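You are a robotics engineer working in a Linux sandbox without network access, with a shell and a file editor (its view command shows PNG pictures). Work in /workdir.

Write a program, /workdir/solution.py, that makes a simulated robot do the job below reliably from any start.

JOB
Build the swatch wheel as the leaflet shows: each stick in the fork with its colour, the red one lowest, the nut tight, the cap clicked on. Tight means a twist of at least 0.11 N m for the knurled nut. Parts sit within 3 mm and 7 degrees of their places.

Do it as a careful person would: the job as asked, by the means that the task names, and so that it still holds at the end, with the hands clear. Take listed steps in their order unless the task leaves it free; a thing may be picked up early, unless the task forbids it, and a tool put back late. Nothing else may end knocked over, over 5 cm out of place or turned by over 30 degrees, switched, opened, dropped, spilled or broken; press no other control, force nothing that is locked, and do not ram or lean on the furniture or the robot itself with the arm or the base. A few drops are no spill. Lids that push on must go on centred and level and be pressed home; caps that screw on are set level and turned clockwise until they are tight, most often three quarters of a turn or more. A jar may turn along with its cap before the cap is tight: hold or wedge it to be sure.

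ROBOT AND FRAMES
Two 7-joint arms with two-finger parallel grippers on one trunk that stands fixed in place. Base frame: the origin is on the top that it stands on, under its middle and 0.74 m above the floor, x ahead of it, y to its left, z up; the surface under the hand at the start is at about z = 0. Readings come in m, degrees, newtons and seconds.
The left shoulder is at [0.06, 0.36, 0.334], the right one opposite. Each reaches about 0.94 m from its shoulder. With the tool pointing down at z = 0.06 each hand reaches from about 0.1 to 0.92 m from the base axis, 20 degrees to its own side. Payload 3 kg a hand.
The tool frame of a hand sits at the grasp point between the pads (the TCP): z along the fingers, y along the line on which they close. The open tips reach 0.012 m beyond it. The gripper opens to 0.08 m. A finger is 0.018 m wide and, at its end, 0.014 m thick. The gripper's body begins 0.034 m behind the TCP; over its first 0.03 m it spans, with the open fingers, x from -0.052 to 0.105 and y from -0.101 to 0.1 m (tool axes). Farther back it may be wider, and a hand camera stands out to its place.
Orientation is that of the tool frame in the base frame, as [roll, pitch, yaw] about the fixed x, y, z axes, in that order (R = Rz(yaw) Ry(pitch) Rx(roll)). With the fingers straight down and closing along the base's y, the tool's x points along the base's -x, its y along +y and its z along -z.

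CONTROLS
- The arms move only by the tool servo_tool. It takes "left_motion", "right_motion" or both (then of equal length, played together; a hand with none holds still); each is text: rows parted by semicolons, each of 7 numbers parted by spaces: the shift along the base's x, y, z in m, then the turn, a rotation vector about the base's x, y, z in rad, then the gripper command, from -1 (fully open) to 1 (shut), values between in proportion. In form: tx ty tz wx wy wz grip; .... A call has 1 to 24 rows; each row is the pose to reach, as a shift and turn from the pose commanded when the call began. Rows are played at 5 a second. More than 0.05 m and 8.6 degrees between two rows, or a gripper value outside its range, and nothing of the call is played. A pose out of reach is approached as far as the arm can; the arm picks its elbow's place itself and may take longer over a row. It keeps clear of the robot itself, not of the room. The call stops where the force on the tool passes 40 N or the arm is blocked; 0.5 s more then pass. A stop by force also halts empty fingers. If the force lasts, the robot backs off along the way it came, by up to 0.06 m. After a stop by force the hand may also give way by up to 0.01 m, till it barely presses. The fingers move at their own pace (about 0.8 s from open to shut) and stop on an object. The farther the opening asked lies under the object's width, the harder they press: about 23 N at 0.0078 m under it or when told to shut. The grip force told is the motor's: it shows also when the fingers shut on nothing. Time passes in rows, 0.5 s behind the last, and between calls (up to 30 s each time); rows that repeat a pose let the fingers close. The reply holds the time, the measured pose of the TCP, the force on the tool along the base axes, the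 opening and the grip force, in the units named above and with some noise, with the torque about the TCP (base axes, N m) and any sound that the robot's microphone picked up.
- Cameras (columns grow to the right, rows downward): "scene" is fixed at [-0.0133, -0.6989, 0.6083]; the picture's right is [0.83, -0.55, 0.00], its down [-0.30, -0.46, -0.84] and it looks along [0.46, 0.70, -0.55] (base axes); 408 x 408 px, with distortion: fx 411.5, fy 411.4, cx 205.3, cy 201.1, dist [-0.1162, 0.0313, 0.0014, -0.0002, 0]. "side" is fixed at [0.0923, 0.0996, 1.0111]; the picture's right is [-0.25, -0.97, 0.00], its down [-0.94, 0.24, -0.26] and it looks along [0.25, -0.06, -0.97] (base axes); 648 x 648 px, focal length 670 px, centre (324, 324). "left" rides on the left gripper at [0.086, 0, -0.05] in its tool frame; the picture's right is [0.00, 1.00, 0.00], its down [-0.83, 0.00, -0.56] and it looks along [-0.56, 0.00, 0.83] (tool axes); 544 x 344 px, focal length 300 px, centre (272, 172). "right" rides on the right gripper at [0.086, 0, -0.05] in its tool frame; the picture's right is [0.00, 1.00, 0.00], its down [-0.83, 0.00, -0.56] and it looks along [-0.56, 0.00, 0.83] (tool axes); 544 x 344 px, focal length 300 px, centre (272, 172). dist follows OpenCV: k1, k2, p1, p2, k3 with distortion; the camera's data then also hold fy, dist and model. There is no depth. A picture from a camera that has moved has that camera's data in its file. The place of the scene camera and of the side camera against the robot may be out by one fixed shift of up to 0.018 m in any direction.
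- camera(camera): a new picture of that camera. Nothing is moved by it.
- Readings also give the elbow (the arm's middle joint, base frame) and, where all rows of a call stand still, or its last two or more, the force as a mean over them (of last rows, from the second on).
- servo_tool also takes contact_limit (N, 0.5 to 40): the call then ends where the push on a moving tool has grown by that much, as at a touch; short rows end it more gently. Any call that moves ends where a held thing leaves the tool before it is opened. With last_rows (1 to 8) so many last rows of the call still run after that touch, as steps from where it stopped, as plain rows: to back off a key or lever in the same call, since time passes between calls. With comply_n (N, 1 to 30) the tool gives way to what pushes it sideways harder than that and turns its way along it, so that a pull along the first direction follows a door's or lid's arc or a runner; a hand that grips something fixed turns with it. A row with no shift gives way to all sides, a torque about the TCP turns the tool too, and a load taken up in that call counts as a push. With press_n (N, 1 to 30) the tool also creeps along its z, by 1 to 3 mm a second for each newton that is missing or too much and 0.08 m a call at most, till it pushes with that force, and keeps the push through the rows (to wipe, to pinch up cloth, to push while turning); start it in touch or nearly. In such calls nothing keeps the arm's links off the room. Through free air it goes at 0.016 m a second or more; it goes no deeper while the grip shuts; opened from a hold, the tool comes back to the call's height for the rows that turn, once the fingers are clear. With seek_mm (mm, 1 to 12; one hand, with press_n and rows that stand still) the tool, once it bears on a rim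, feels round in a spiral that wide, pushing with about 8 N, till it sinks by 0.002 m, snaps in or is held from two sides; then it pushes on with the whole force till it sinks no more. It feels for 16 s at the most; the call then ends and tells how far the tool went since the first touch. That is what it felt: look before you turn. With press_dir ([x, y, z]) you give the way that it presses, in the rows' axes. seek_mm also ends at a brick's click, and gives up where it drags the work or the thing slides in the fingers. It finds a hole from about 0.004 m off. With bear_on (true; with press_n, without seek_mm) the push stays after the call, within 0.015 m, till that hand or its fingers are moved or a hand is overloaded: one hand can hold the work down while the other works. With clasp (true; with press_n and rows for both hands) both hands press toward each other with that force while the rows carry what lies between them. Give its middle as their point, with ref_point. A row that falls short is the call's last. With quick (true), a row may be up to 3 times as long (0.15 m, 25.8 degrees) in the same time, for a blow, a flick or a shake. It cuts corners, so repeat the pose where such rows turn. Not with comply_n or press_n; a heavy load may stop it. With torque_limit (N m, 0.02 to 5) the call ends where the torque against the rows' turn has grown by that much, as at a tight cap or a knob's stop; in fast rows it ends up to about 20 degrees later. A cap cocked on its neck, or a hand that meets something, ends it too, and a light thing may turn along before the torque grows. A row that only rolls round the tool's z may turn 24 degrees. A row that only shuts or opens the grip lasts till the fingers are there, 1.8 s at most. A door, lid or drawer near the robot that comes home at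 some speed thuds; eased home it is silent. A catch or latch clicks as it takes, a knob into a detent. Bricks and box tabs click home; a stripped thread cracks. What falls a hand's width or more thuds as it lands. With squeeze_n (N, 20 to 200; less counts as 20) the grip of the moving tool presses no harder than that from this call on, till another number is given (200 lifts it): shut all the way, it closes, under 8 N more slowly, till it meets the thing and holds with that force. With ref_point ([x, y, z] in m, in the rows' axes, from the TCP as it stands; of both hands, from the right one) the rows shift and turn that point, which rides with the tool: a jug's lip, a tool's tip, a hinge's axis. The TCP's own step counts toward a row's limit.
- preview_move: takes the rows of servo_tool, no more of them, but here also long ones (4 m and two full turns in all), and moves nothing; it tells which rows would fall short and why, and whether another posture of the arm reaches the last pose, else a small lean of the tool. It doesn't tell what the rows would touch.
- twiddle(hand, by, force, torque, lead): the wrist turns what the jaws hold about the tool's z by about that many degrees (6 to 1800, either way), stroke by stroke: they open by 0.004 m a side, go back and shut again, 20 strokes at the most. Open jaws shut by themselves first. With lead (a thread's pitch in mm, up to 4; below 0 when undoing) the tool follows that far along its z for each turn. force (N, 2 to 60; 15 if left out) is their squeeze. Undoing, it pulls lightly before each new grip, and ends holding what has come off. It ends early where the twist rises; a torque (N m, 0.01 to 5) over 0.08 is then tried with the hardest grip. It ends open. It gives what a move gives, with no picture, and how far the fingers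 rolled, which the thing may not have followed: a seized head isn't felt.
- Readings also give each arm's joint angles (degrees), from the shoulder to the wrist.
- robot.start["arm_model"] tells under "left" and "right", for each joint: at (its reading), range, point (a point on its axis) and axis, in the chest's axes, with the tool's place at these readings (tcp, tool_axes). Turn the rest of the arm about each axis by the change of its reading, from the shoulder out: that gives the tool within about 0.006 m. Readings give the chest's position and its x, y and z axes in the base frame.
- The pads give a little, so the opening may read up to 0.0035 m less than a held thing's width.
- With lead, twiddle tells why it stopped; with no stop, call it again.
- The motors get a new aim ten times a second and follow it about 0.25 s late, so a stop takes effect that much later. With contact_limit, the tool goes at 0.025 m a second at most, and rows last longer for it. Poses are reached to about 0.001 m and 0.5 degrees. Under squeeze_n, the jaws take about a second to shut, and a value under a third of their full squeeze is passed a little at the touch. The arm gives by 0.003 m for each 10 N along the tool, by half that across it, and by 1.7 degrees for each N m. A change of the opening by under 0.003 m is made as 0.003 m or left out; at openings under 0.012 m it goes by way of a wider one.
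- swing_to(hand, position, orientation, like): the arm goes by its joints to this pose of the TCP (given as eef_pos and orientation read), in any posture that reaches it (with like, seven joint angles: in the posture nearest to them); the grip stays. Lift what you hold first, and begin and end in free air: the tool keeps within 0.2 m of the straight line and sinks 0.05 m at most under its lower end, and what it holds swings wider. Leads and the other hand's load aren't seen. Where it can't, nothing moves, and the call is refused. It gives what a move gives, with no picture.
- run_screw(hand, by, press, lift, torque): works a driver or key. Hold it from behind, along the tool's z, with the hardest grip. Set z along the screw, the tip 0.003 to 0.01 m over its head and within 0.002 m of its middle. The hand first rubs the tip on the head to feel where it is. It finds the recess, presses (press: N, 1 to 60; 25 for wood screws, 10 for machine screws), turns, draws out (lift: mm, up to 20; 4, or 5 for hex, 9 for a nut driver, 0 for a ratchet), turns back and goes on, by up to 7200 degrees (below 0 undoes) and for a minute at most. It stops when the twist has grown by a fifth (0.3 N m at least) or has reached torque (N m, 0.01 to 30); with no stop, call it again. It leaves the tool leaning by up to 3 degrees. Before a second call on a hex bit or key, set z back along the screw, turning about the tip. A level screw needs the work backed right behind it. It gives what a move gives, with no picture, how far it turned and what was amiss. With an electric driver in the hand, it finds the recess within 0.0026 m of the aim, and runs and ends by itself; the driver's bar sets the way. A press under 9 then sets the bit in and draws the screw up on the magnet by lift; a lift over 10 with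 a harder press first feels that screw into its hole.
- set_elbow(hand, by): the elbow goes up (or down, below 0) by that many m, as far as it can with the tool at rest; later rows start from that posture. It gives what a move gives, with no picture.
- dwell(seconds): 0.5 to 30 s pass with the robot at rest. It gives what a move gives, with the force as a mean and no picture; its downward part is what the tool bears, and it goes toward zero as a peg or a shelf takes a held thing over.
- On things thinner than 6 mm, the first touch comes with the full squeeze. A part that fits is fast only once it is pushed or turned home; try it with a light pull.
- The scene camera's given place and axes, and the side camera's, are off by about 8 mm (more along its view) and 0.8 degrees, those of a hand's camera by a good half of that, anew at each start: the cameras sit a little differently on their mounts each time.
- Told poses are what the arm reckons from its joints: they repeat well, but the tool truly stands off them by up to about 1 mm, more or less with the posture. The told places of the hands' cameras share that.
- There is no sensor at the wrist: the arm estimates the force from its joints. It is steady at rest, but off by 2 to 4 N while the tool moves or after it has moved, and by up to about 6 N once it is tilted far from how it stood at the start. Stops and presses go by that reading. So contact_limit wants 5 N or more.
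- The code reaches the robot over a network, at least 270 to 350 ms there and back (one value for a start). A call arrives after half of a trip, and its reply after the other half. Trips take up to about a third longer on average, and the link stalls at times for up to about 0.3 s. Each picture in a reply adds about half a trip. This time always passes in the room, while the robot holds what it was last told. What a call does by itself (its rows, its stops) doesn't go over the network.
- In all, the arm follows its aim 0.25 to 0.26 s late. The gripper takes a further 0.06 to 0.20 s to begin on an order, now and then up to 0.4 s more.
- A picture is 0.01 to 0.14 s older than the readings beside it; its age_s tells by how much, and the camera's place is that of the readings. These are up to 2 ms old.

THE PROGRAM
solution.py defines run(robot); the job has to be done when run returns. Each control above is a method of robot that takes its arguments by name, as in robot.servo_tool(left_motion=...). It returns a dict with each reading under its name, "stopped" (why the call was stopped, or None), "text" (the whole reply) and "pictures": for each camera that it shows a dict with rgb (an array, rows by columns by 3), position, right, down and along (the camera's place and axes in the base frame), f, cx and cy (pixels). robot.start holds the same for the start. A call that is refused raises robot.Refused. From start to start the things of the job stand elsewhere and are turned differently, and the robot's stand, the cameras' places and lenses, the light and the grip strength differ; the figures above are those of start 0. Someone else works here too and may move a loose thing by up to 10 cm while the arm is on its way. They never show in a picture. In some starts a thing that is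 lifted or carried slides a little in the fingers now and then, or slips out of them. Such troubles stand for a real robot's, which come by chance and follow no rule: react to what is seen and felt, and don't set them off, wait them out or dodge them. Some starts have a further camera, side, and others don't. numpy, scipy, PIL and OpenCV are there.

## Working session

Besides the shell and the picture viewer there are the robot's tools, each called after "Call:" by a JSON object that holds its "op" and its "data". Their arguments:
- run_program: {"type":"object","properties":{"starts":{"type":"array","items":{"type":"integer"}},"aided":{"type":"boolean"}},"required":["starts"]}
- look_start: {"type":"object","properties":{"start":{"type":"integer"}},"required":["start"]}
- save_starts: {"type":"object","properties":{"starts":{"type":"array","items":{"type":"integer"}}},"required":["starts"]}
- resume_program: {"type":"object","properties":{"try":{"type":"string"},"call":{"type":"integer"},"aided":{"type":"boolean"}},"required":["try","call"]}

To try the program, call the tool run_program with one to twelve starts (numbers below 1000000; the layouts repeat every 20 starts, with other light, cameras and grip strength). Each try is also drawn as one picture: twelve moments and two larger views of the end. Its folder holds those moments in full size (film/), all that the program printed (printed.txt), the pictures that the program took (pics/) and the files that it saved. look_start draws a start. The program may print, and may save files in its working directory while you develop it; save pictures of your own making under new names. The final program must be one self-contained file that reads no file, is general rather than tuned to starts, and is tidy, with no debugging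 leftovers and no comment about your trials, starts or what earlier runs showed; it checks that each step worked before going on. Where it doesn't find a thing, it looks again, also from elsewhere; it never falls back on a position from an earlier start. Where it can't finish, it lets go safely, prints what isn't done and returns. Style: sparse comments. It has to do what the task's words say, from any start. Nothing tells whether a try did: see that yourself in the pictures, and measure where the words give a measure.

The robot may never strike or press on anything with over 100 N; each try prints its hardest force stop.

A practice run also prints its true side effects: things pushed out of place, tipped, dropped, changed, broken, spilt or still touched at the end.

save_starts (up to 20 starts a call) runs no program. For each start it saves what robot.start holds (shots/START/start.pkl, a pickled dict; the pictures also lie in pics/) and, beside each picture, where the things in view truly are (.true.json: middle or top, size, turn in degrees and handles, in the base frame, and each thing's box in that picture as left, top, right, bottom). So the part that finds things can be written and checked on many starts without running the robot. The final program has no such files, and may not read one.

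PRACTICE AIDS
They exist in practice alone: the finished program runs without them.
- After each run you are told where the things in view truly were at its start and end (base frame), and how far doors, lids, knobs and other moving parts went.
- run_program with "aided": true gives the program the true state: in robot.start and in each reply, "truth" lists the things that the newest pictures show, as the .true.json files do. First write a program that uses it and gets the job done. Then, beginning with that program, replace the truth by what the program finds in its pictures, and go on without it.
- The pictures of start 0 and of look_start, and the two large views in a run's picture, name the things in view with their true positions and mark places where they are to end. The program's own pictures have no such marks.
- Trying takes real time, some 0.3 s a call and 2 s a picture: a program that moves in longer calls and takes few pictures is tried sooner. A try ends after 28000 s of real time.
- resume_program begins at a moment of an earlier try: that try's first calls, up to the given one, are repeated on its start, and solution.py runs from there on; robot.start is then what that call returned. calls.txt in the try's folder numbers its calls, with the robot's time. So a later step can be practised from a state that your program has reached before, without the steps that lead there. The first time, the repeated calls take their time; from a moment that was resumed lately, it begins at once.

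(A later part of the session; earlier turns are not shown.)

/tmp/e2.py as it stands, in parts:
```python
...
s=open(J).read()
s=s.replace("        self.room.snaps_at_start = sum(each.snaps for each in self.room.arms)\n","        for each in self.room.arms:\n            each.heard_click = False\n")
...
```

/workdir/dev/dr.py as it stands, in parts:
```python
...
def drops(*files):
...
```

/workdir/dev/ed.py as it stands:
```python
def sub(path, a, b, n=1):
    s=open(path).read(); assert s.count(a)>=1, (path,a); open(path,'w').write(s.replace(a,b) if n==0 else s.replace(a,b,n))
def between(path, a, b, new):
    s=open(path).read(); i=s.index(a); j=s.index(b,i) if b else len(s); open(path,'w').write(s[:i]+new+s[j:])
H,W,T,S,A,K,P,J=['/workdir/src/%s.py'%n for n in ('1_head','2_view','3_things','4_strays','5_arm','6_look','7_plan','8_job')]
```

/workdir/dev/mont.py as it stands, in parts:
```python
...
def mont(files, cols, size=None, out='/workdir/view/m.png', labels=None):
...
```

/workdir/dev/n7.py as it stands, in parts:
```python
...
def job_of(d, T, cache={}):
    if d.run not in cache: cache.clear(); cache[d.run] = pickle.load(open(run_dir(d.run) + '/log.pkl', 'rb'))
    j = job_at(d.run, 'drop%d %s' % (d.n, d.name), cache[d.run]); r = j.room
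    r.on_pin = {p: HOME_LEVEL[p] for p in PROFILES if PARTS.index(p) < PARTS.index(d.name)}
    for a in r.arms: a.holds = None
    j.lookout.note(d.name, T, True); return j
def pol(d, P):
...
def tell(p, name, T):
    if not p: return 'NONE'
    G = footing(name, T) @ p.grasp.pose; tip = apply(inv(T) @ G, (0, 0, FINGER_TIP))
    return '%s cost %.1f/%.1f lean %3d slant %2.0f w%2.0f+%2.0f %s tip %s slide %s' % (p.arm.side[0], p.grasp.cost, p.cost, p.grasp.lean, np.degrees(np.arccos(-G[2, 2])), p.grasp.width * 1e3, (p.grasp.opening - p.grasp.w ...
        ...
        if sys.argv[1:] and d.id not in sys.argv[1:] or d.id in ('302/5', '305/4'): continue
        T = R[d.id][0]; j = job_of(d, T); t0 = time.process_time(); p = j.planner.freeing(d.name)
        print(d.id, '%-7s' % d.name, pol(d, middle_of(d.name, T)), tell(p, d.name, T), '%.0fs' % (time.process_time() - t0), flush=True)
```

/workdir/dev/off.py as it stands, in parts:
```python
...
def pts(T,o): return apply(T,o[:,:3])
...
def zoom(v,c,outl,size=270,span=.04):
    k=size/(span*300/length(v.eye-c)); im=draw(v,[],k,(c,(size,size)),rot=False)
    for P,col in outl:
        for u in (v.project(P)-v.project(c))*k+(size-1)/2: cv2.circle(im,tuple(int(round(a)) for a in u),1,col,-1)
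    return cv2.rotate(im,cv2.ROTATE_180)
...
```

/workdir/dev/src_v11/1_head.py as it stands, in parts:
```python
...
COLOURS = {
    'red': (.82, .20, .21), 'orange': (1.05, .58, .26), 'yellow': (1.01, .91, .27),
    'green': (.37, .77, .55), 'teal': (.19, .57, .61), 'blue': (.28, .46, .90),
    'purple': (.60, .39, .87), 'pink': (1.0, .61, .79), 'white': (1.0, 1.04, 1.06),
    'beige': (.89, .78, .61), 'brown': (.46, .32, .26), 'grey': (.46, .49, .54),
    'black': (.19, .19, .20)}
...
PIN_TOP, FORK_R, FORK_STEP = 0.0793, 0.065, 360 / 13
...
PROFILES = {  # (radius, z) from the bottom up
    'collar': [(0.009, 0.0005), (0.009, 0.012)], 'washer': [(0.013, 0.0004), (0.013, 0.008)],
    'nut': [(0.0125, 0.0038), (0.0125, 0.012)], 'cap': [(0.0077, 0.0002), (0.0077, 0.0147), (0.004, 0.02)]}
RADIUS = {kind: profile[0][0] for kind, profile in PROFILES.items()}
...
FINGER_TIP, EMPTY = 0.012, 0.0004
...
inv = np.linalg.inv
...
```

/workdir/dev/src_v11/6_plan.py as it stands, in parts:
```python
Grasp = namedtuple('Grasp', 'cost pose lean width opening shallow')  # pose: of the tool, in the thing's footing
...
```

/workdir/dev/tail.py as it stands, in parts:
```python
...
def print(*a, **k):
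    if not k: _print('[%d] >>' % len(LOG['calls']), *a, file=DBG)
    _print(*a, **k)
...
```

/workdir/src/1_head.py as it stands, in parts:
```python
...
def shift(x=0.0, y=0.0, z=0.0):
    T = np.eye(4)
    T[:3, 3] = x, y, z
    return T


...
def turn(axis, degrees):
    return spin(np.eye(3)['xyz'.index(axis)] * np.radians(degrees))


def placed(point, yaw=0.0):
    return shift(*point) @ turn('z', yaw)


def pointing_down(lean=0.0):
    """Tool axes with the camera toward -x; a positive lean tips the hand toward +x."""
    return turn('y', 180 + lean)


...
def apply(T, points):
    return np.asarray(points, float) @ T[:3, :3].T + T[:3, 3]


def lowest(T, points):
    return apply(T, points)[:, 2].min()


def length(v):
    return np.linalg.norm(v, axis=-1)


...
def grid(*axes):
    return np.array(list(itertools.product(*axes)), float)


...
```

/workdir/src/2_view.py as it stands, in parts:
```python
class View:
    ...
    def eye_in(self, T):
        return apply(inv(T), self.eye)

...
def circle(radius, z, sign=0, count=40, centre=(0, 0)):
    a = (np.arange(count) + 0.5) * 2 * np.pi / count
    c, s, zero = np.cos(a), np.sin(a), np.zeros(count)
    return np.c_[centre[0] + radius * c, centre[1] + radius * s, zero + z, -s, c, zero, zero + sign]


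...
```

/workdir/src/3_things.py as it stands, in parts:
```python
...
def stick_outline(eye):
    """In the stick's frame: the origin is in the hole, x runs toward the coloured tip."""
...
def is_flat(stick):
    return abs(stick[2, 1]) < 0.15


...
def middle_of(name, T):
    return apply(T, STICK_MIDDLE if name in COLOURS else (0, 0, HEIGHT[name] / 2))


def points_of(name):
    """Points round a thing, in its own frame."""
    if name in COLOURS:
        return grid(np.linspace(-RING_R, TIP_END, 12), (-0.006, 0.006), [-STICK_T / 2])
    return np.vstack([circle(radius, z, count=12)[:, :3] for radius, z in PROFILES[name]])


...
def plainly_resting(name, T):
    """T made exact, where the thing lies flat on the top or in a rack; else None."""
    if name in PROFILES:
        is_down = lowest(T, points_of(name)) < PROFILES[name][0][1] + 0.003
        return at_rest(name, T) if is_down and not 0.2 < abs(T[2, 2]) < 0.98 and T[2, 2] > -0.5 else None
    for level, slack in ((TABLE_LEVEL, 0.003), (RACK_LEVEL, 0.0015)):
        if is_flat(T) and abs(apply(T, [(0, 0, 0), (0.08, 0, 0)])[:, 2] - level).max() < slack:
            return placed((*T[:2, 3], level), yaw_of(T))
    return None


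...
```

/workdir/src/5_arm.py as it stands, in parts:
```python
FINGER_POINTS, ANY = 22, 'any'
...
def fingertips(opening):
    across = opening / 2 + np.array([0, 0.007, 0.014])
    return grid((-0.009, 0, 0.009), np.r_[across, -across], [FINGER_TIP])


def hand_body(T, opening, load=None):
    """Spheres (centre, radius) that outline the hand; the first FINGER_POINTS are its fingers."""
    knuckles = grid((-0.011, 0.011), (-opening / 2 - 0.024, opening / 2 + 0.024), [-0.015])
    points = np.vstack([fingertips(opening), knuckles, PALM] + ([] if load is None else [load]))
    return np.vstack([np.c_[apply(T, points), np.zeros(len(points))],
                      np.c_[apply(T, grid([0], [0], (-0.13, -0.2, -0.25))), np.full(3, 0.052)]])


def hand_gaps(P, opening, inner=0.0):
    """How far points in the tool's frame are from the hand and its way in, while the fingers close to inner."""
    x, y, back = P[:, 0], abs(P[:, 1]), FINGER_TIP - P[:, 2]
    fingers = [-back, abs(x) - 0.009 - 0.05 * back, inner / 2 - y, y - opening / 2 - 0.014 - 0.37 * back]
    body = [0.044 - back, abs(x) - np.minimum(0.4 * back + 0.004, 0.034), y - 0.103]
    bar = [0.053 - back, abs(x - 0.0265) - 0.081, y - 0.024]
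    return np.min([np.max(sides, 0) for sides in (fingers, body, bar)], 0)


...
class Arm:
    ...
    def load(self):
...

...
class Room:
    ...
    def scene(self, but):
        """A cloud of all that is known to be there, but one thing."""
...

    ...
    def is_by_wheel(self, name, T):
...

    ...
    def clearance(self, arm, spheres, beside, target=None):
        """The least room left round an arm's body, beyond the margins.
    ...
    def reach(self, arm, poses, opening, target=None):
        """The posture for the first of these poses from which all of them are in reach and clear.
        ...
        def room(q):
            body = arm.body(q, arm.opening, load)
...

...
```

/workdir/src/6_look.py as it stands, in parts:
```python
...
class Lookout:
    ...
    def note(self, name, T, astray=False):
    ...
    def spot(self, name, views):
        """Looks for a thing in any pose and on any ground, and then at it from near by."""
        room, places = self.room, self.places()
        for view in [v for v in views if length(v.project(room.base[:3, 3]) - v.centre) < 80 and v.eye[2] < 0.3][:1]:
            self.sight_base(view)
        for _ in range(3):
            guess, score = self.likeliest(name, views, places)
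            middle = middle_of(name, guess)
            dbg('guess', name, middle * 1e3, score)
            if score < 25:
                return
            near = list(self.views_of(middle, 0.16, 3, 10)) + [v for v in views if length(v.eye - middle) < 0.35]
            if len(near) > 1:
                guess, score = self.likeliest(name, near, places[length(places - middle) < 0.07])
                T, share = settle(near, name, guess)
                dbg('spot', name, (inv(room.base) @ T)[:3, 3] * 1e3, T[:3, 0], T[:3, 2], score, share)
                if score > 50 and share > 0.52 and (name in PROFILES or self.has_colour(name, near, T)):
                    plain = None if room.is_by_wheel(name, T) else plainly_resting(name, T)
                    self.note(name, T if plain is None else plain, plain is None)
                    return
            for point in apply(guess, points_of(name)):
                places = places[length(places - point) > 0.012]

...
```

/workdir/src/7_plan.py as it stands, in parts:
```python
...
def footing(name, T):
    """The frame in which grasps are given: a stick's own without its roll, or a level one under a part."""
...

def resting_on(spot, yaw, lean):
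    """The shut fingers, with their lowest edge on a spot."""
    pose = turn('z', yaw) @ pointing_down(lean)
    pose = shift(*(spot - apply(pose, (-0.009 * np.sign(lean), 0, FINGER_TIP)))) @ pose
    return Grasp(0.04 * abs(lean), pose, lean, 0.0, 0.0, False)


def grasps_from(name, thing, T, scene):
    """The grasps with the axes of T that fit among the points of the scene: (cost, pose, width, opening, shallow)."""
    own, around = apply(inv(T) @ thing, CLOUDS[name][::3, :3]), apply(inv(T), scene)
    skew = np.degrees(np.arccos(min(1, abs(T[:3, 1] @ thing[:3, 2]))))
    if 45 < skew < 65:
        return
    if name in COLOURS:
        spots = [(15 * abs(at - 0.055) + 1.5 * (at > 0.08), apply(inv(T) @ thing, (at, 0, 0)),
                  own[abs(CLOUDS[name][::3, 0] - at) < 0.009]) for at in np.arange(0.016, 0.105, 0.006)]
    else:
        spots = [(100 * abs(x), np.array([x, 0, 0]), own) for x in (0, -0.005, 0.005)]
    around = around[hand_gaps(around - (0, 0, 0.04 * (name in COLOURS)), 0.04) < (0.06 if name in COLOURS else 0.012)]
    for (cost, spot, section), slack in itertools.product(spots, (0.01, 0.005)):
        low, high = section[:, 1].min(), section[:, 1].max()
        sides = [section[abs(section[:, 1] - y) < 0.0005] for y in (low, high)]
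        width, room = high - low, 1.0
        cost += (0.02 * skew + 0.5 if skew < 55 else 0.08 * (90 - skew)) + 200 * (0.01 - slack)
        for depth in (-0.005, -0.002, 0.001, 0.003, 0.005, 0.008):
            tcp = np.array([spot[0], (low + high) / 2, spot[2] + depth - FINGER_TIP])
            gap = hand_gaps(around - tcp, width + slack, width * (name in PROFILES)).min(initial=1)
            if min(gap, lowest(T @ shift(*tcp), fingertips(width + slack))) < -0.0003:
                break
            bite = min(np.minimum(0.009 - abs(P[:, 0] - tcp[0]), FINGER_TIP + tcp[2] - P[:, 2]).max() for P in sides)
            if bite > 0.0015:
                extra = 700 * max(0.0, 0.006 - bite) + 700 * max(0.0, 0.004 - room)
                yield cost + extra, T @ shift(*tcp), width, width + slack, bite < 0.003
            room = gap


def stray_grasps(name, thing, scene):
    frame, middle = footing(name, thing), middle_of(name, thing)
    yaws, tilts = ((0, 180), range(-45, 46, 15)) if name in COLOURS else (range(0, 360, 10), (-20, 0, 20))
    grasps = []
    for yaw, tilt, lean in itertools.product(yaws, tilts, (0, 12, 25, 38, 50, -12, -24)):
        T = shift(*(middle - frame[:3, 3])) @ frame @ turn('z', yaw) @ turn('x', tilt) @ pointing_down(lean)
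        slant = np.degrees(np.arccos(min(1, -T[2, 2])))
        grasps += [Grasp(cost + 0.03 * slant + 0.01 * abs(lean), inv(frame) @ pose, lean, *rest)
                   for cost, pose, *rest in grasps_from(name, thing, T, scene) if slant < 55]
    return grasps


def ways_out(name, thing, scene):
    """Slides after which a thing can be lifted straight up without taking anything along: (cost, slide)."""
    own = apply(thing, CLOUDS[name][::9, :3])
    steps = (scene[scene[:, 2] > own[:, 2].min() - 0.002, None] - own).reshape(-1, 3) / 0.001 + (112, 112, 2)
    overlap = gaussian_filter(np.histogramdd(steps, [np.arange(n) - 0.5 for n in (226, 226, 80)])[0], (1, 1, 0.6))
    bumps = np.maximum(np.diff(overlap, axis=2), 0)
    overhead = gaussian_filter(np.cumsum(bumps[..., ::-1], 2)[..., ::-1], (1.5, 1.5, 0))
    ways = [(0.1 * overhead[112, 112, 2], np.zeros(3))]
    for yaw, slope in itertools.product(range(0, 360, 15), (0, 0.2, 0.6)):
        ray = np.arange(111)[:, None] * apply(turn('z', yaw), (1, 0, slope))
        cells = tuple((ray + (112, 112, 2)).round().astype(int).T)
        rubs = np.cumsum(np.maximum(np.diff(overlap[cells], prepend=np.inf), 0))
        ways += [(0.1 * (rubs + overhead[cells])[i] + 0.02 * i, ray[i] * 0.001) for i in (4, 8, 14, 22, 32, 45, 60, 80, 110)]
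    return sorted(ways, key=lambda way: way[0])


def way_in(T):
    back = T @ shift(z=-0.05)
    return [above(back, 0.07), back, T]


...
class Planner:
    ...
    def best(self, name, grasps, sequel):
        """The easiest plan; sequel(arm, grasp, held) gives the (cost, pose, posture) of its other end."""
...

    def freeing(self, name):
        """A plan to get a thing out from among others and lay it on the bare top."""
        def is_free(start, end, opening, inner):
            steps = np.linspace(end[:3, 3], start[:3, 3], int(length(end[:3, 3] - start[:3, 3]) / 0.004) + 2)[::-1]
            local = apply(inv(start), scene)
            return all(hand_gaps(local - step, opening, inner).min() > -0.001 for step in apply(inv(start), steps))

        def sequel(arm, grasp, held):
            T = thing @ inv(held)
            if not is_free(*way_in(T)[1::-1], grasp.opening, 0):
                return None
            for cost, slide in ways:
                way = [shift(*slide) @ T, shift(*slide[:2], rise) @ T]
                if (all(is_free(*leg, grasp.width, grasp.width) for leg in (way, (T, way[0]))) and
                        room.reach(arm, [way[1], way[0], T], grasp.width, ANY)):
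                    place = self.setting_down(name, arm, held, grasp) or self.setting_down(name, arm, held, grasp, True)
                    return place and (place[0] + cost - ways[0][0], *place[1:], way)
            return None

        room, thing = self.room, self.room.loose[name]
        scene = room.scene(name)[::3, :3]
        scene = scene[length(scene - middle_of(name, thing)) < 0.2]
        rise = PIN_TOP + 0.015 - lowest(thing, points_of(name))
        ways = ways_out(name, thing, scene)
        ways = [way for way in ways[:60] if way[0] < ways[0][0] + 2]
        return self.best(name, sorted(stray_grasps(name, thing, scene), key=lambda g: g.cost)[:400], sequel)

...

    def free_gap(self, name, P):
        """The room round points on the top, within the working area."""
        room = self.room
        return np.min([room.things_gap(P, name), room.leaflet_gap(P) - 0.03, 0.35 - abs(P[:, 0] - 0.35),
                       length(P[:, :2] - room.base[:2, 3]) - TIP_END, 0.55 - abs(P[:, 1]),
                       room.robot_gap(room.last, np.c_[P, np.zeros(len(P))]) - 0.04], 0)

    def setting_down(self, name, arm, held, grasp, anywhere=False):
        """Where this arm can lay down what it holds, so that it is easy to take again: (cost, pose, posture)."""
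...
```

View /workdir/view/a.png

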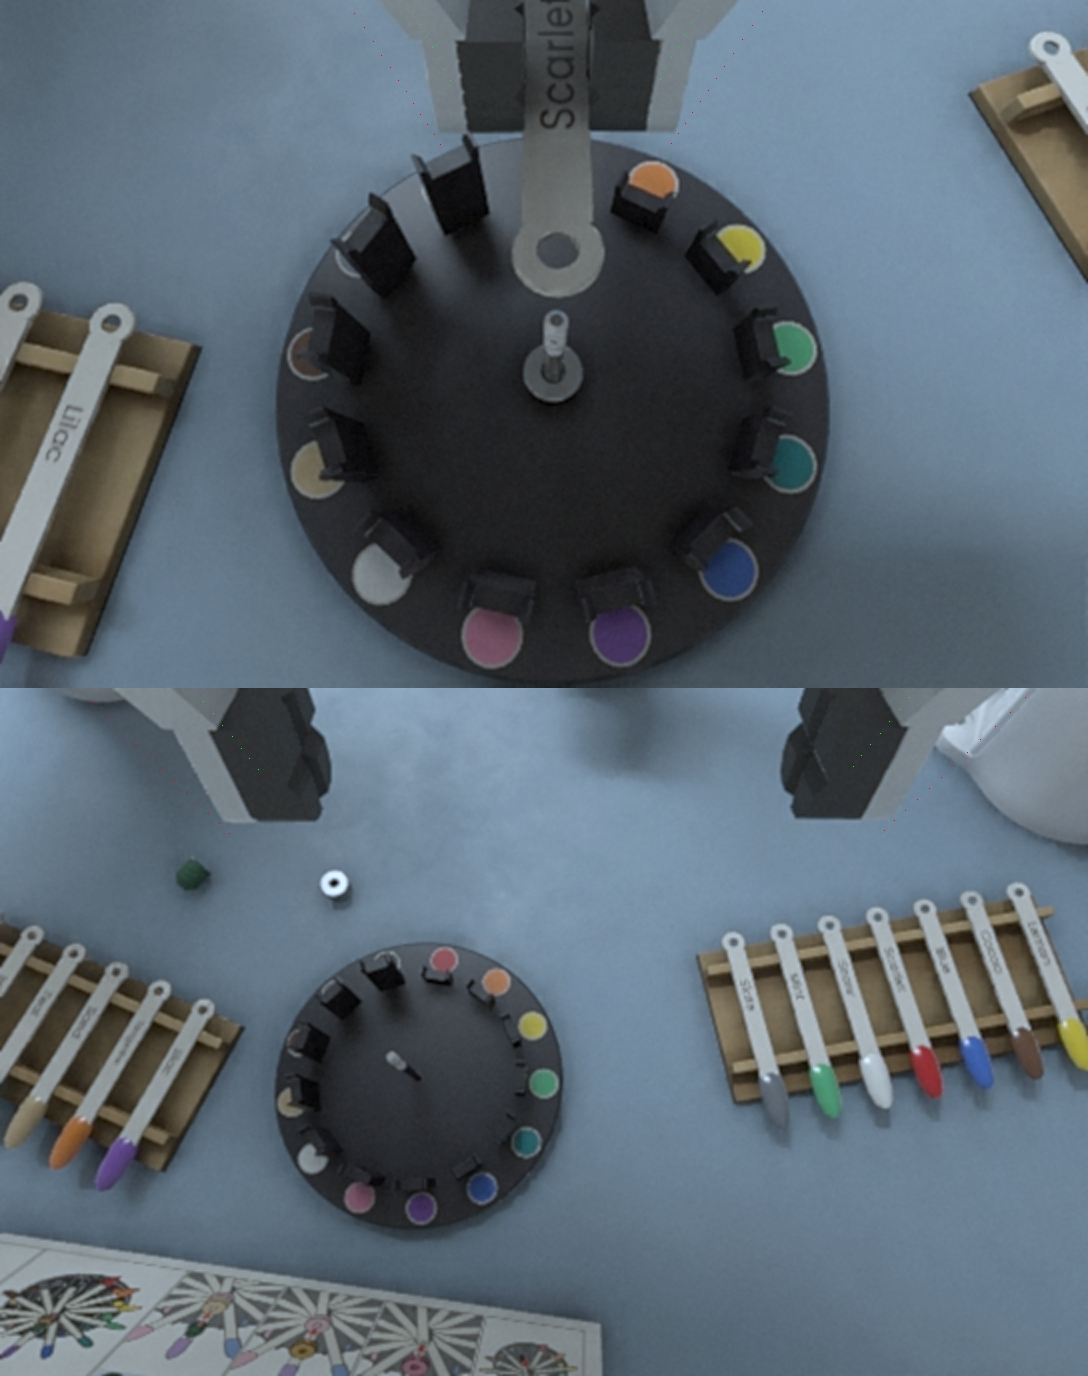

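```bash
cd /workdir/dev; python3 - <<'E'
from ed import *
sub(A, "    fingers = [-back, abs(x) - 0.009 - 0.05 * back, inner / 2 - y, y - opening / 2 - 0.014 - 0.37 * back]\n",
"    thickness = np.interp(back, (0.016, 0.034), (0.0148, 0.027))\n    fingers = [-back, abs(x) - 0.009 - 0.04 * back, inner / 2 - y, y - opening / 2 - thickness]\n")
between(P, "def grasps_from(", "def stray_grasps", '''def grasps_from(name, thing, T, scene):
    """The grasps with the axes of T that fit among the points of the scene: (cost, pose, width, opening, shallow)."""
    own, around = apply(inv(T) @ thing, CLOUDS[name][::3, :3]), apply(inv(T), scene)
    skew = np.degrees(np.arccos(min(1, abs(T[:3, 1] @ thing[:3, 2]))))
    if 45 < skew < 65:
        return
    if name in COLOURS:
        spots = [(15 * abs(at - 0.055) + 1.5 * (at > 0.08), apply(inv(T) @ thing, (at, 0, 0)),
                  own[abs(CLOUDS[name][::3, 0] - at) < 0.009]) for at in np.arange(0.014, 0.112, 0.005)]
    else:
        spots = [(100 * abs(x), np.array([x, 0, 0]), own) for x in (0, -0.004, 0.004, -0.007, 0.007)]
    for cost, spot, section in spots:
        low, high = section[:, 1].min(), section[:, 1].max()
        sides = [section[abs(section[:, 1] - y) < 0.0005] for y in (low, high)]
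        width, spot = high - low, np.array([spot[0], (low + high) / 2, spot[2] - FINGER_TIP])
        near = around[hand_gaps(around - spot - (0, 0, 0.008), width + 0.01) < 0.004] - spot
        cost += 0.02 * skew + 0.5 if skew < 55 else 0.08 * (90 - skew)
        for depth, slack in itertools.product((-0.005, -0.002, 0, 0.001, 0.002, 0.0035, 0.005, 0.008), (0.01, 0.005)):
            tcp = spot + (0, 0, depth)
            bite = min(np.minimum(0.009 - abs(P[:, 0] - tcp[0]), FINGER_TIP + tcp[2] - P[:, 2]).max() for P in sides)
            if bite > 0.0012 and lowest(T @ shift(*tcp), fingertips(width + slack)) > -0.0005:
                gap, beside = (hand_gaps(near - (0, 0, depth - up), width + slack, width * (name in PROFILES)).min(initial=1)
                               for up in (0.0005, 0.003))
                if gap > -0.0002:
                    extra = 200 * (0.01 - slack) + 700 * max(0.0, 0.006 - bite) + 700 * max(0.0, 0.004 - beside)
                    yield cost + extra, T @ shift(*tcp), width, width + slack, bite < 0.003


''')
sub(K, """                    plain = None if room.is_by_wheel(name, T) else plainly_resting(name, T)
                    self.note(name, T if plain is None else plain, plain is None)
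""", """                    plain = plainly_resting(name, T)
                    self.note(name, T if plain is None else plain, plain is None or room.is_by_wheel(name, T))
""")
sub(T, "        if is_flat(T) and abs(apply(T, [(0, 0, 0), (0.08, 0, 0)])[:, 2] - level).max() < slack:", "        if is_flat(T) and abs(apply(T, [(0, 0, 0), (0.1, 0, 0)])[:, 2] - level).max() < slack:")
sub('n7.py', "    j.lookout.note(d.name, T, True); return j", "    U = plainly_resting(d.name, T); j.lookout.note(d.name, T if U is None else U, True); return j")
sub('n7.py', "j = job_of(d, T); t0", "j = job_of(d, T); T = j.room.loose[d.name]; t0")
E
export OMP_NUM_THREADS=1; timeout 550 python3 n7.py
```

```text
300/1 collar  r 52 k 5.1 z17 NONE 8s
301/1 red     r 72 k 0.0 z25 l cost 1.4/1.5 lean -12 slant 17 w11+10   tip [16  0 -8] slide [0 0 0] 5s
301/2 orange  r 78 k 9.6 z19 r cost 1.2/1.2 lean   0 slant  2 w11+10   tip [29  1 -8] slide [0 0 0] 4s
301/3 yellow  r 62 k 2.5 z19 l cost 2.5/2.6 lean  12 slant  1 w14+10   tip [101   0  -8] slide [0 0 0] 4s
301/4 green   r 79 k 3.6 z15 r cost 2.1/2.3 lean  12 slant  1 w11+10   tip [81  1 -8] slide [0 0 0] 4s
301/5 teal    r 48 k 7.1 z46 r cost 3.8/3.9 lean  25 slant 32 w11+10   tip [53  0 -2] slide [0 0 0] 3s
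301/6 blue    r 66 k 4.5 z23 l cost 3.9/4.2 lean  12 slant 30 w11+10 s tip [14  0 -1] slide [0 0 0] 6s
302/1 yellow  r115 k 3.8 z 1 NONE 2s
302/2 yellow  r 62 k 2.0 z33 r cost 1.1/1.4 lean -24 slant  6 w11+10   tip [32  0 -7] slide [0 0 0] 7s
302/3 yellow  r106 k 1.3 z20 r cost 1.0/1.1 lean -12 slant 15 w11+10   tip [75  0 -5] slide [0 0 0] 4s
302/4 green   r 88 k 3.2 z24 r cost 1.5/1.8 lean   0 slant 26 w11+10   tip [69  1 -8] slide [0 0 0] 5s
302/6 blue    r129 k 4.9 z 8 l cost 3.1/4.4 lean  12 slant  5 w11+ 5   tip [35  0 -3] slide [0 0 0] 7s
303/1 teal    r 43 k 6.0 z19 NONE 5s
304/1 purple  r 55 k 6.0 z38 r cost 2.3/2.3 lean   0 slant  0 w14+10   tip [99  0 -8] slide [0 0 0] 3s
304/2 purple  r130 k 5.3 z19 l cost 0.9/0.9 lean -12 slant  5 w11+10   tip [61 -1 -8] slide [0 0 0] 4s
304/3 purple  r106 k11.2 z 1 NONE 2s
304/4 pink    r110 k 8.3 z 1 NONE 2s
304/5 white   r 46 k 5.9 z43 l cost 3.8/4.1 lean   0 slant 16 w14+10   tip [109   0  -5] slide [0 0 0] 6s
304/6 beige   r135 k 9.6 z 1 NONE 3s
305/1 white   r 47 k 6.6 z43 r cost 4.4/6.4 lean  12 slant 32 w14+10   tip [103   0  -5] slide [0 0 0] 8s
305/2 white   r156 k 3.1 z 1 NONE 3s
305/3 beige   r159 k 9.9 z 1 NONE 2s
306/1 brown   r 26 k 6.0 z43 l cost 3.4/3.6 lean   0 slant  4 w11+10   tip [34 -1 -5] slide [0 0 0] 4s
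306/2 brown   r 71 k 0.8 z32 r cost 4.2/4.7 lean  25 slant 37 w11+10   tip [74  0 -1] slide [0 0 0] 5s
306/3 brown   r 29 k12.1 z41 NONE 173s
307/1 black   r 82 k 2.3 z28 l cost 3.4/3.8 lean  12 slant 20 w14+10   tip [107   1  -8] slide [0 0 0] 13s
307/2 black   r 26 k 2.6 z34 l cost 5.4/5.8 lean -12 slant 16 w11+10 s tip [39  0  0] slide [-6  6  5] 5s
307/3 black   r 30 k12.9 z46 l cost 1.6/1.8 lean  12 slant 15 w11+10   tip [73 -1 -5] slide [0 0 0] 5s
307/4 washer  r 41 k 2.1 z35 l cost 2.8/2.8 lean   0 slant  0 w27+10   tip [0 0 1] slide [0 0 0] 10s
307/5 washer  r 26 k 2.1 z35 r cost 2.7/3.4 lean   0 slant  0 w27+10   tip [0 0 3] slide [0 0 0] 11s
307/6 washer  r110 k 2.3 z 4 NONE 8s
308/1 grey    r114 k 3.1 z12 l cost 1.1/1.2 lean -12 slant  4 w11+10   tip [25  0 -5] slide [-11  19  13] 5s
308/2 grey    r 46 k11.3 z48 l cost 4.2/4.9 lean -24 slant 45 w14+10   tip [102   0  -5] slide [0 0 0] 34s
309/1 washer  r 49 k10.0 z51 l cost 2.2/3.1 lean   0 slant  0 w26+ 5   tip [4 1 6] slide [0 0 0] 13s
309/2 washer  r 47 k 3.9 z38 l cost 1.9/2.0 lean   0 slant  0 w26+10   tip [-4 -1  6] slide [0 0 0] 12s
309/3 washer  r 45 k 1.5 z32 l cost 5.3/5.4 lean -12 slant 12 w26+10 s tip [-1 -2  7] slide [0 0 0] 12s
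310/1 nut     r 79 k 7.1 z44 l cost 0.5/0.6 lean   0 slant  0 w25+10   tip [ 4 -1  6] slide [0 0 0] 9s
311/1 cap     r195 k 7.8 z 8 r cost 1.3/1.3 lean   0 slant  0 w23+10   tip [5 1 9] slide [0 0 0] 5s
311/2 cap     r123 k 1.2 z 8 r cost 1.2/1.4 lean  12 slant 12 w15+10   tip [5 0 4] slide [0 0 0] 6s
311/3 cap     r121 k 2.5 z 8 r cost 3.8/3.9 lean  25 slant 25 w23+10   tip [ 3 -2 10] slide [0 0 0] 6s
```

```bash
cd /workdir/dev; cat > n9.py <<'E'
from n7 import *
def why(j, name):
    room = j.room; thing = room.loose[name]; scene = room.scene(name)[::3, :3]; scene = scene[length(scene - middle_of(name, thing)) < 0.2]
    G = sorted(stray_grasps(name, thing, scene), key=lambda g: g.cost); W = ways_out(name, thing, scene)
    print(len(G), 'grasps; ways', [(round(c, 1), *(w * 1e3).round().astype(int).tolist()) for c, w in W[:4]])
    for g in G[:400:max(1, len(G[:400]) // 5)]:
        T = footing(name, thing) @ g.pose
        print('  %.1f lean %d slant %.0f tip %s' % (g.cost, g.lean, np.degrees(np.arccos(-T[2, 2])), (apply(inv(thing) @ T, (0, 0, FINGER_TIP)) * 1e3).round()), 'low %.1f' % (lowest(T, fingertips(g.opening)) * 1e3),
              [bool(room.reach(a, way_in(T), g.opening, ANY)) for a in room.arms], [round(1e3 * room.clearance(room.arms[0], hand_body(U, g.opening), room.arms[1].home_body, s), 1) for U, s in zip(way_in(T), (None, ANY, ANY))])
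if __name__ == '__main__':
    R = pickle.load(open('/tmp/n5.pkl', 'rb'))
    for d in drops():
        if d.id in sys.argv[1:]: print(d.id, d.name, end=' '); why(job_of(d, R[d.id][0]), d.name)
E
export OMP_NUM_THREADS=1; python3 n9.py 300/1 302/1 303/1 304/6 306/3 307/6
```

```text
300/1 collar 0 grasps; ways [(np.float64(0.0), 0, 0, 0), (np.float64(0.1), -3, -3, 0), (np.float64(0.1), -3, -2, 2), (np.float64(0.1), -2, -3, 2)]
302/1 yellow 2 grasps; ways [(np.float64(0.0), 0, 0, 0), (np.float64(0.1), 4, 0, 0), (np.float64(0.1), 4, 0, 1), (np.float64(0.1), 4, 0, 2)]
  6.5 lean 0 slant 0 tip [54.  0. -1.] low -0.0 [False, False] [69.0, 48.2, -0.0]
  6.5 lean 0 slant 0 tip [54.  0. -1.] low -0.0 [False, False] [69.0, 50.0, -0.0]
303/1 teal 114 grasps; ways [(np.float64(0.0), 0, 0, 0), (np.float64(0.1), 4, 1, 2), (np.float64(0.1), 4, 1, 0), (np.float64(0.1), 4, 1, 1)]
  4.6 lean 0 slant 0 tip [109.  -5.  -0.] low 14.1 [False, False] [39.6, 15.5, -6.7]
  6.4 lean -12 slant 12 tip [103.  -3.  -0.] low 13.8 [False, False] [24.4, 6.7, -9.9]
  7.0 lean 50 slant 50 tip [108.  -1.  -0.] low 11.5 [False, False] [-31.5, -42.6, -46.4]
  7.4 lean 25 slant 25 tip [103.  -3.  -0.] low 12.1 [False, False] [1.1, -10.0, -19.7]
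  8.2 lean 50 slant 50 tip [103.  -1.  -0.] low 11.6 [False, False] [-34.2, -44.9, -43.9]
  9.6 lean -12 slant 12 tip [110.  -3.  -0.] low 13.9 [False, False] [45.5, 26.7, -0.1]
304/6 beige 44 grasps; ways [(np.float64(0.0), 0, 0, 0), (np.float64(0.1), -3, -2, 0), (np.float64(0.1), -3, -2, 1), (np.float64(0.1), -3, -2, 2)]
  3.1 lean 0 slant 0 tip [64.  0. -1.] low -0.0 [False, False] [44.5, 50.0, -0.0]
  3.8 lean 0 slant 0 tip [59.  0. -1.] low -0.0 [False, False] [42.6, 50.0, -0.0]
  4.3 lean 0 slant 0 tip [79.  0. -1.] low -0.0 [False, False] [50.6, 50.0, -0.0]
  5.1 lean 0 slant 0 tip [84.  0. -1.] low -0.0 [False, False] [52.8, 50.0, -0.0]
  5.9 lean 0 slant 0 tip [89.  0. -1.] low -0.0 [False, False] [55.1, 50.0, -0.0]
  6.2 lean 0 slant 0 tip [104.   0.  -1.] low -0.0 [False, False] [62.5, 50.0, -0.0]
306/3 brown 55 grasps; ways [(np.float64(0.0), 0, 0, 0), (np.float64(0.1), 2, 3, 2), (np.float64(0.1), 2, -3, 2), (np.float64(0.1), 3, -2, 2)]
  6.1 lean 25 slant 21 tip [66. -6. -4.] low 28.4 [True, True] [57.8, 75.0, 28.4]
  7.6 lean -24 slant 20 tip [77. -4. -3.] low 33.0 [True, True] [62.6, 78.4, 33.0]
  7.7 lean 25 slant 21 tip [67. -4. -3.] low 31.2 [True, True] [60.6, 77.3, 31.2]
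  8.4 lean 25 slant 21 tip [68. -3. -2.] low 32.6 [True, True] [62.0, 78.4, 32.6]
  9.0 lean 50 slant 42 tip [74. -0.  0.] low 33.4 [False, True] [50.7, 46.1, 12.3]
307/6 washer 8 grasps; ways [(np.float64(0.2), 6, 6, 5), (np.float64(0.2), 6, 6, 2), (np.float64(0.2), 6, 6, 0), (np.float64(0.2), 7, 4, 5)]
  5.1 lean 50 slant 50 tip [ 1. -3.  6.] low -0.5 [False, False] [10.6, 31.7, -0.5]
  5.8 lean 50 slant 50 tip [ 1. -2.  7.] low 0.2 [False, False] [9.9, 32.3, 0.2]
  6.1 lean 50 slant 50 tip [ 1. -3.  6.] low -0.5 [False, False] [10.6, 31.7, -0.5]
  6.5 lean 38 slant 38 tip [-0.  1.  6.] low 0.0 [False, False] [47.8, 39.4, 0.0]
  6.8 lean 50 slant 50 tip [ 1. -2.  7.] low 0.2 [False, False] [9.9, 32.3, 0.2]
  7.1 lean 50 slant 50 tip [ 0. -1.  8.] low 1.5 [False, False] [8.4, 33.6, 1.5]
  7.5 lean 38 slant 38 tip [-0.  1.  6.] low 0.0 [False, False] [47.8, 39.4, 0.0]
  8.1 lean 50 slant 50 tip [ 0. -1.  8.] low 1.5 [False, False] [8.4, 33.6, 1.5]
```

```bash
cd /workdir/dev; cat > n10.py <<'E'
from n7 import *
R = pickle.load(open('/tmp/n5.pkl', 'rb'))
d=[d for d in drops() if d.id=='300/1'][0]; j=job_of(d,R[d.id][0]); room=j.room; thing=room.loose['collar']; sc=room.scene('collar')[::3,:3]
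m=middle_of('collar',thing); print(m, thing[:3,2], apply(inv(room.base),m)); out=np.degrees(np.arctan2(*(m-room.base[:3,3])[1::-1]))
for lean in (0,12,25):
  for dx in (.004,.007,.009):
    T=placed(m,out+180)@pointing_down(lean)@shift(-dx,0,-.002-FINGER_TIP); P=apply(inv(T),sc); g=hand_gaps(P,.023,.018); i=g.argmin()
    print(lean,dx,round(g[i]*1e3,1),P[i]*1e3,apply(inv(room.base),sc[i])*1e3)
E
export OMP_NUM_THREADS=1; python3 n10.py
```

```text
[0.36 0.03 0.02] [-0.04 -0.01  1.  ] [-0.04 -0.03  0.02]
0 0.004 -7.2 [-46.68   1.37 -48.21] [-1.56  0.52 79.3 ]
0 0.007 -7.2 [-43.68   1.37 -48.21] [-1.56  0.52 79.3 ]
0 0.009 -7.2 [-41.68   1.37 -48.21] [-1.56  0.52 79.3 ]
12 0.004 -16.9 [-35.05  -0.54 -57.9 ] [ 1.56  0.52 79.3 ]
12 0.007 -16.9 [-32.05  -0.54 -57.9 ] [ 1.56  0.52 79.3 ]
12 0.009 -16.9 [-30.05  -0.54 -57.9 ] [ 1.56  0.52 79.3 ]
25 0.004 -23.5 [-17.87  -0.54 -64.84] [ 1.56  0.52 79.3 ]
25 0.007 -23.5 [-14.87  -0.54 -64.84] [ 1.56  0.52 79.3 ]
25 0.009 -23.5 [-12.87  -0.54 -64.84] [ 1.56  0.52 79.3 ]
```

```bash
cd /workdir/dev; python3 - <<'E'
from ed import *
sub(A, "    bar = [0.053 - back, abs(x - 0.0265) - 0.081, y - 0.024]\n",
       "    mount = [np.interp(x, (-0.03, 0.03, 0.06, 0.075), (0.053, 0.07, 0.07, 0.056)) - back, abs(x - 0.0265) - 0.081, y - 0.024]\n")
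sub(A, "(fingers, body, bar)], 0)\n", '''(fingers, body, mount)], 0)


def hand_passes(scene, poses, opening, inner=0.0):
    """Whether the hand can shift from pose to pose without meeting these points."""
    P = apply(inv(poses[0]), scene[scene[:, 2] > min(lowest(T, fingertips(opening)) for T in poses) + 0.001])
    for start, end in itertools.pairwise(apply(inv(poses[0]), [T[:3, 3] for T in poses])):
        far, gone = length(end - start) + 1e-6, 0.0
        while gone < far:
            gap = hand_gaps(P - end + (end - start) * gone / far, opening, inner).min(initial=1)
            if gap < -0.001:
                return False
            gone += max(gap, 0.003)
    return True
''')
sub(P, """            if bite > 0.0012 and lowest(T @ shift(*tcp), fingertips(width + slack)) > -0.0005:
""", """            sunk = 0.0001 - lowest(T @ shift(*tcp), fingertips(width + slack))
            if bite > 0.0012 and sunk < 0.0006:
""")
sub(P, "yield cost + extra, T @ shift(*tcp), width", "yield cost + extra, shift(z=max(sunk, 0)) @ T @ shift(*tcp), width")
sub(P, "    own, around = apply(inv(T) @ thing, CLOUDS[name][::3, :3]), apply(inv(T), scene)\n    skew", "    skew")
sub(P, "        return\n    if name in COLOURS:\n        spots", "        return\n    own, around = apply(inv(T) @ thing, CLOUDS[name][:, :3]), apply(inv(T), scene)\n    if name in COLOURS:\n        spots")
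sub(P, "own[abs(CLOUDS[name][::3, 0] - at) < 0.009]", "own[abs(CLOUDS[name][:, 0] - at) < 0.009]")
between(P, "def ways_out(", "def way_in(", '''class WaysOut:
    """Slides after which a thing can be lifted straight up without taking anything along."""
    START = np.array([112, 112, 2])

    def __init__(self, name, thing, scene):
        own = apply(thing, CLOUDS[name][::9, :3])
        steps = (scene[scene[:, 2] > own[:, 2].min() - 0.002, None] - own).reshape(-1, 3) * 1000 + self.START
        counts = np.histogramdd(steps, [np.arange(n) - 0.5 for n in (226, 226, 116)])[0]
        self.overlap = gaussian_filter(counts, (1, 1, 0.6))  # of thing and scene, for each shift in mm
        bumps = np.maximum(np.diff(self.overlap, axis=2), 0)
        self.overhead = gaussian_filter(np.cumsum(bumps[..., ::-1], 2)[..., ::-1], (1.5, 1.5, 0))
        ways = [way for yaw, slope in grid(range(0, 360, 15), (0, 12, 30))
                for way in self.along((turn('z', yaw) @ turn('y', -slope))[:3, 0], (4, 8, 14, 22, 32, 45, 60, 80, 110))]
        self.ways = sorted(ways, key=lambda way: way[0])[:60]

    def along(self, direction, lengths):
        cells = tuple((np.arange(111)[:, None] * direction + self.START).round().astype(int).T)
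        costs = np.cumsum(np.maximum(np.diff(self.overlap[cells], prepend=np.inf), 0)) + self.overhead[cells]
        return [(0.1 * costs[mm] + 0.02 * mm, direction * mm / 1000) for mm in lengths]

    def for_hand(self, T):
        """(cost, slide), the best first."""
        ways = sorted(self.ways + self.along(-T[:3, 2], (0, 8, 14, 22, 32, 45, 60)), key=lambda way: way[0])
        return [(cost - ways[0][0], slide) for cost, slide in ways if cost < ways[0][0] + 2]


''')
between(P, "    def freeing(self", "    def free_gap(", '''    def around(self, name):
        scene = self.room.scene(name)[::3, :3]
        return scene[length(scene - middle_of(name, self.room.loose[name])) < 0.2]

    def freeing(self, name):
        """A plan to get a thing out from among others and lay it on the bare top."""
        def sequel(arm, grasp, held):
            T = thing @ inv(held)
            for cost, slide in ways.for_hand(T) if hand_passes(scene, way_in(T)[:2], grasp.opening) else []:
                way = [shift(*slide) @ T, shift(*slide[:2], rise) @ T]
                if (hand_passes(scene, [T] + way, grasp.width, grasp.width) and
                        self.room.reach(arm, way[::-1] + [T], grasp.width, ANY)):
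                    place = self.setting_down(name, arm, held, grasp) or self.setting_down(name, arm, held, grasp, True)
                    return place and (place[0] + cost, *place[1:], way)
            return None

        thing, scene = self.room.loose[name], self.around(name)
        rise, ways = PIN_TOP + 0.015 - lowest(thing, points_of(name)), WaysOut(name, thing, scene)
        return self.best(name, sorted(stray_grasps(name, thing, scene), key=lambda g: g.cost)[:400], sequel)

    def dragging(self, name):
        """A plan to pull a thing out of a tight place, under the fingertips."""
        def gaps(way):
            return np.array([self.free_gap(name, body + way * part).min() for part in np.linspace(0, 1, 7)])

        def sequel(arm, grasp, held):
            start = thing @ inv(held)
            for rank, way in enumerate(ways):
                poses = [shift(*(way * part)) @ start for part in np.linspace(0, 1, 4)]
                found = (hand_passes(scene, way_in(start) + poses[-1:] + way_in(poses[-1])[1::-1], 0.002) and
                         room.reach(arm, way_in(start)[:1] + poses, 0.0, ANY))
                if found:
                    return found[1] + 0.3 * rank, poses[-1], found[0]
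            return None

        room, thing, scene = self.room, self.room.loose[name], self.around(name)
        body, middle = apply(thing, points_of(name)) * (1, 1, 0), middle_of(name, thing)
        ways = [way for far in (0.04, 0.085) for way in circle(far, 0, count=24)[:, :3]]
        ways = [way for way in ways if np.diff(gaps(way)).min() > -0.003]
        ways = sorted(ways, key=lambda way: 0.1 * length(way) - gaps(way)[-1])[:8]
        inward = (room.base[:3, 3] - middle) * (1, 1, 0)
        if length(inward) < FORK_R:
            ways = [inward * (1 - 0.038 / length(inward))] * (not room.stack)
        own = apply(thing, CLOUDS[name][:, :3])
        if name in COLOURS:
            spots = apply(thing, grid((0.055, 0.03, 0.075, 0.005), [0], [0]))
        else:
            spots = middle + np.vstack([[(0, 0, 0)], circle(0.7 * RADIUS[name], 0, count=8)[:, :3]])
        spots = [(*spot[:2], own[length(own[:, :2] - spot[:2]) < 0.005, 2].max()) for spot in spots]
        grasps = [resting_on(footing(name, thing), *g) for g in itertools.product(spots, range(0, 360, 15), (0, 25, 50, 60))]
        return self.best(name, [g._replace(cost=g.cost + 0.01 * (i // 96)) for i, g in enumerate(grasps)], sequel)

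''')
between(P, "def resting_on(", "def grasps_from", '''def resting_on(frame, spot, yaw, lean):
    """The shut fingers, with their lowest edge on a spot."""
    pose = turn('z', yaw) @ pointing_down(lean)
    pose = shift(*(spot - apply(pose, (-0.009 * np.sign(lean), 0, FINGER_TIP)))) @ pose
    return Grasp(0.04 * abs(lean), inv(frame) @ pose, lean, 0.0, 0.0, False)


''')
sub('n7.py', "p = j.planner.freeing(d.name)\n", "p = j.planner.freeing(d.name); q = not p and j.planner.dragging(d.name)\n")
sub('n7.py', "tell(p, d.name, T), '%.0fs'", "tell(p, d.name, T), q and 'DRAG %s %.1f lean %d %s' % (q.arm.side, q.cost, q.grasp.lean, ((q.goal - footing(d.name, T) @ q.grasp.pose)[:3, 3] * 1e3).round()) or '', '%.0fs'")
sub('n9.py', "W = ways_out(name, thing, scene)", "W = WaysOut(name, thing, scene).ways")
E
export OMP_NUM_THREADS=1; timeout 550 python3 n7.py 300/1 302/1 303/1 304/3 304/4 304/6 305/2 305/3 306/3 307/6 308/2 309/3
```

```text
300/1 collar  r 52 k 5.1 z17 l cost 5.6/5.6 lean   0 slant  0 w18+ 5   tip [-5 -4  8] slide [0 0 0]  10s
302/1 yellow  r115 k 3.8 z 1 l cost 6.5/6.5 lean   0 slant  0 w11+ 5 s tip [54  0 -1] slide [0 0 0]  3s
303/1 teal    r 43 k 6.0 z19 NONE  32s
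304/3 purple  r106 k11.2 z 1 NONE DRAG left 1.5 lean 0 [-79. -33.   0.] 22s
304/4 pink    r110 k 8.3 z 1 r cost 5.1/5.1 lean   0 slant  0 w14+10 s tip [99  0 -1] slide [0 0 0]  3s
304/6 beige   r135 k 9.6 z 1 l cost 3.1/3.5 lean   0 slant  0 w11+10 s tip [64  0 -1] slide [0 0 0]  4s
305/2 white   r156 k 3.1 z 1 r cost 3.5/5.1 lean   0 slant  0 w11+10 s tip [19  0 -1] slide [-3 -3  0]  3s
305/3 beige   r159 k 9.9 z 1 r cost 3.2/10.2 lean   0 slant  0 w11+10 s tip [69  0 -1] slide [0 0 0]  6s
306/3 brown   r 29 k12.1 z41 NONE  191s
307/6 washer  r110 k 2.3 z 4 NONE DRAG right 0.0 lean 0 [-67.  52.  -0.] 11s
308/2 grey    r 46 k11.3 z48 l cost 4.2/4.6 lean  12 slant 29 w14+10   tip [107   1  -8] slide [0 0 0]  23s
309/3 washer  r 45 k 1.5 z32 l cost 5.0/5.2 lean -12 slant 12 w26+10 s tip [-1 -2  7] slide [0 0 0]  13s
```

```bash
cd /workdir/dev; cat > n10.py <<'E'
from n7 import *
R = pickle.load(open('/tmp/n5.pkl', 'rb'))
d=[d for d in drops() if d.id==sys.argv[1]][0]; j=job_of(d,R[d.id][0]); room=j.room; name=d.name; thing=room.loose[name]; scene=j.planner.around(name)
G=sorted(stray_grasps(name, thing, scene), key=lambda g: g.cost); W=WaysOut(name,thing,scene); rise=PIN_TOP + 0.015 - lowest(thing, points_of(name))
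for g in G[:8]:
    T=footing(name,thing)@g.pose; t0=time.process_time()
    ok=[(round(c,1),(s*1e3).round()) for c,s in W.for_hand(T) if hand_passes(scene,[T,shift(*s)@T,shift(*s[:2],rise)@T],g.width,g.width)]
    print('%.1f'%g.cost,g.lean,round(g.width*1e3),(apply(inv(thing) @ T, (0, 0, FINGER_TIP)) * 1e3).round(),hand_passes(scene,way_in(T)[:2],g.opening),ok[:2],[(round(c,1)) for c,s in W.along(-T[:3,2],(0,8,14,32))],'%.1fs'%(time.process_time()-t0))
ims=[zoom(v,middle_of(name,thing),[(pts(thing,stick_outline(v.eye_in(thing))),(0,0,255))],400,.17) for v in d.V[3:]]; mont(ims,4,None,'/workdir/view/a.png')
E
export OMP_NUM_THREADS=1; python3 n10.py 306/3
```

```text
6.0 25 8 [76. -6. -4.] True [(np.float64(0.0), array([ 0., -0.,  0.])), (np.float64(0.1), array([1., 3., 2.]))] [np.float64(0.0), np.float64(0.2), np.float64(0.3), np.float64(0.6)] 0.2s
6.0 -24 8 [76. -6. -4.] True [(np.float64(0.0), array([ 0., -0.,  0.])), (np.float64(0.1), array([1., 3., 2.]))] [np.float64(0.0), np.float64(0.2), np.float64(0.3), np.float64(0.6)] 0.2s
6.1 25 8 [66. -6. -4.] True [(np.float64(0.0), array([ 0., -0.,  0.])), (np.float64(0.1), array([1., 3., 2.]))] [np.float64(0.0), np.float64(0.2), np.float64(0.3), np.float64(0.6)] 0.3s
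6.1 25 8 [71. -6. -4.] True [(np.float64(0.0), array([ 0., -0.,  0.])), (np.float64(0.1), array([1., 3., 2.]))] [np.float64(0.0), np.float64(0.2), np.float64(0.3), np.float64(0.6)] 0.2s
6.1 -24 8 [66. -6. -4.] True [(np.float64(0.0), array([ 0., -0.,  0.])), (np.float64(0.1), array([1., 3., 2.]))] [np.float64(0.0), np.float64(0.2), np.float64(0.3), np.float64(0.6)] 0.3s
6.1 -24 8 [71. -6. -4.] True [(np.float64(0.0), array([ 0., -0.,  0.])), (np.float64(0.1), array([1., 3., 2.]))] [np.float64(0.0), np.float64(0.2), np.float64(0.3), np.float64(0.6)] 0.2s
6.2 12 8 [77. -6. -4.] True [(np.float64(0.0), array([0., 0., 0.])), (np.float64(0.1), array([1., 3., 2.]))] [np.float64(0.0), np.float64(0.2), np.float64(0.3), np.float64(0.6)] 0.2s
6.2 -12 8 [77. -6. -4.] True [(np.float64(0.0), array([0., 0., 0.])), (np.float64(0.1), array([1., 3., 2.]))] [np.float64(0.0), np.float64(0.2), np.float64(0.3), np.float64(0.6)] 0.2s
```

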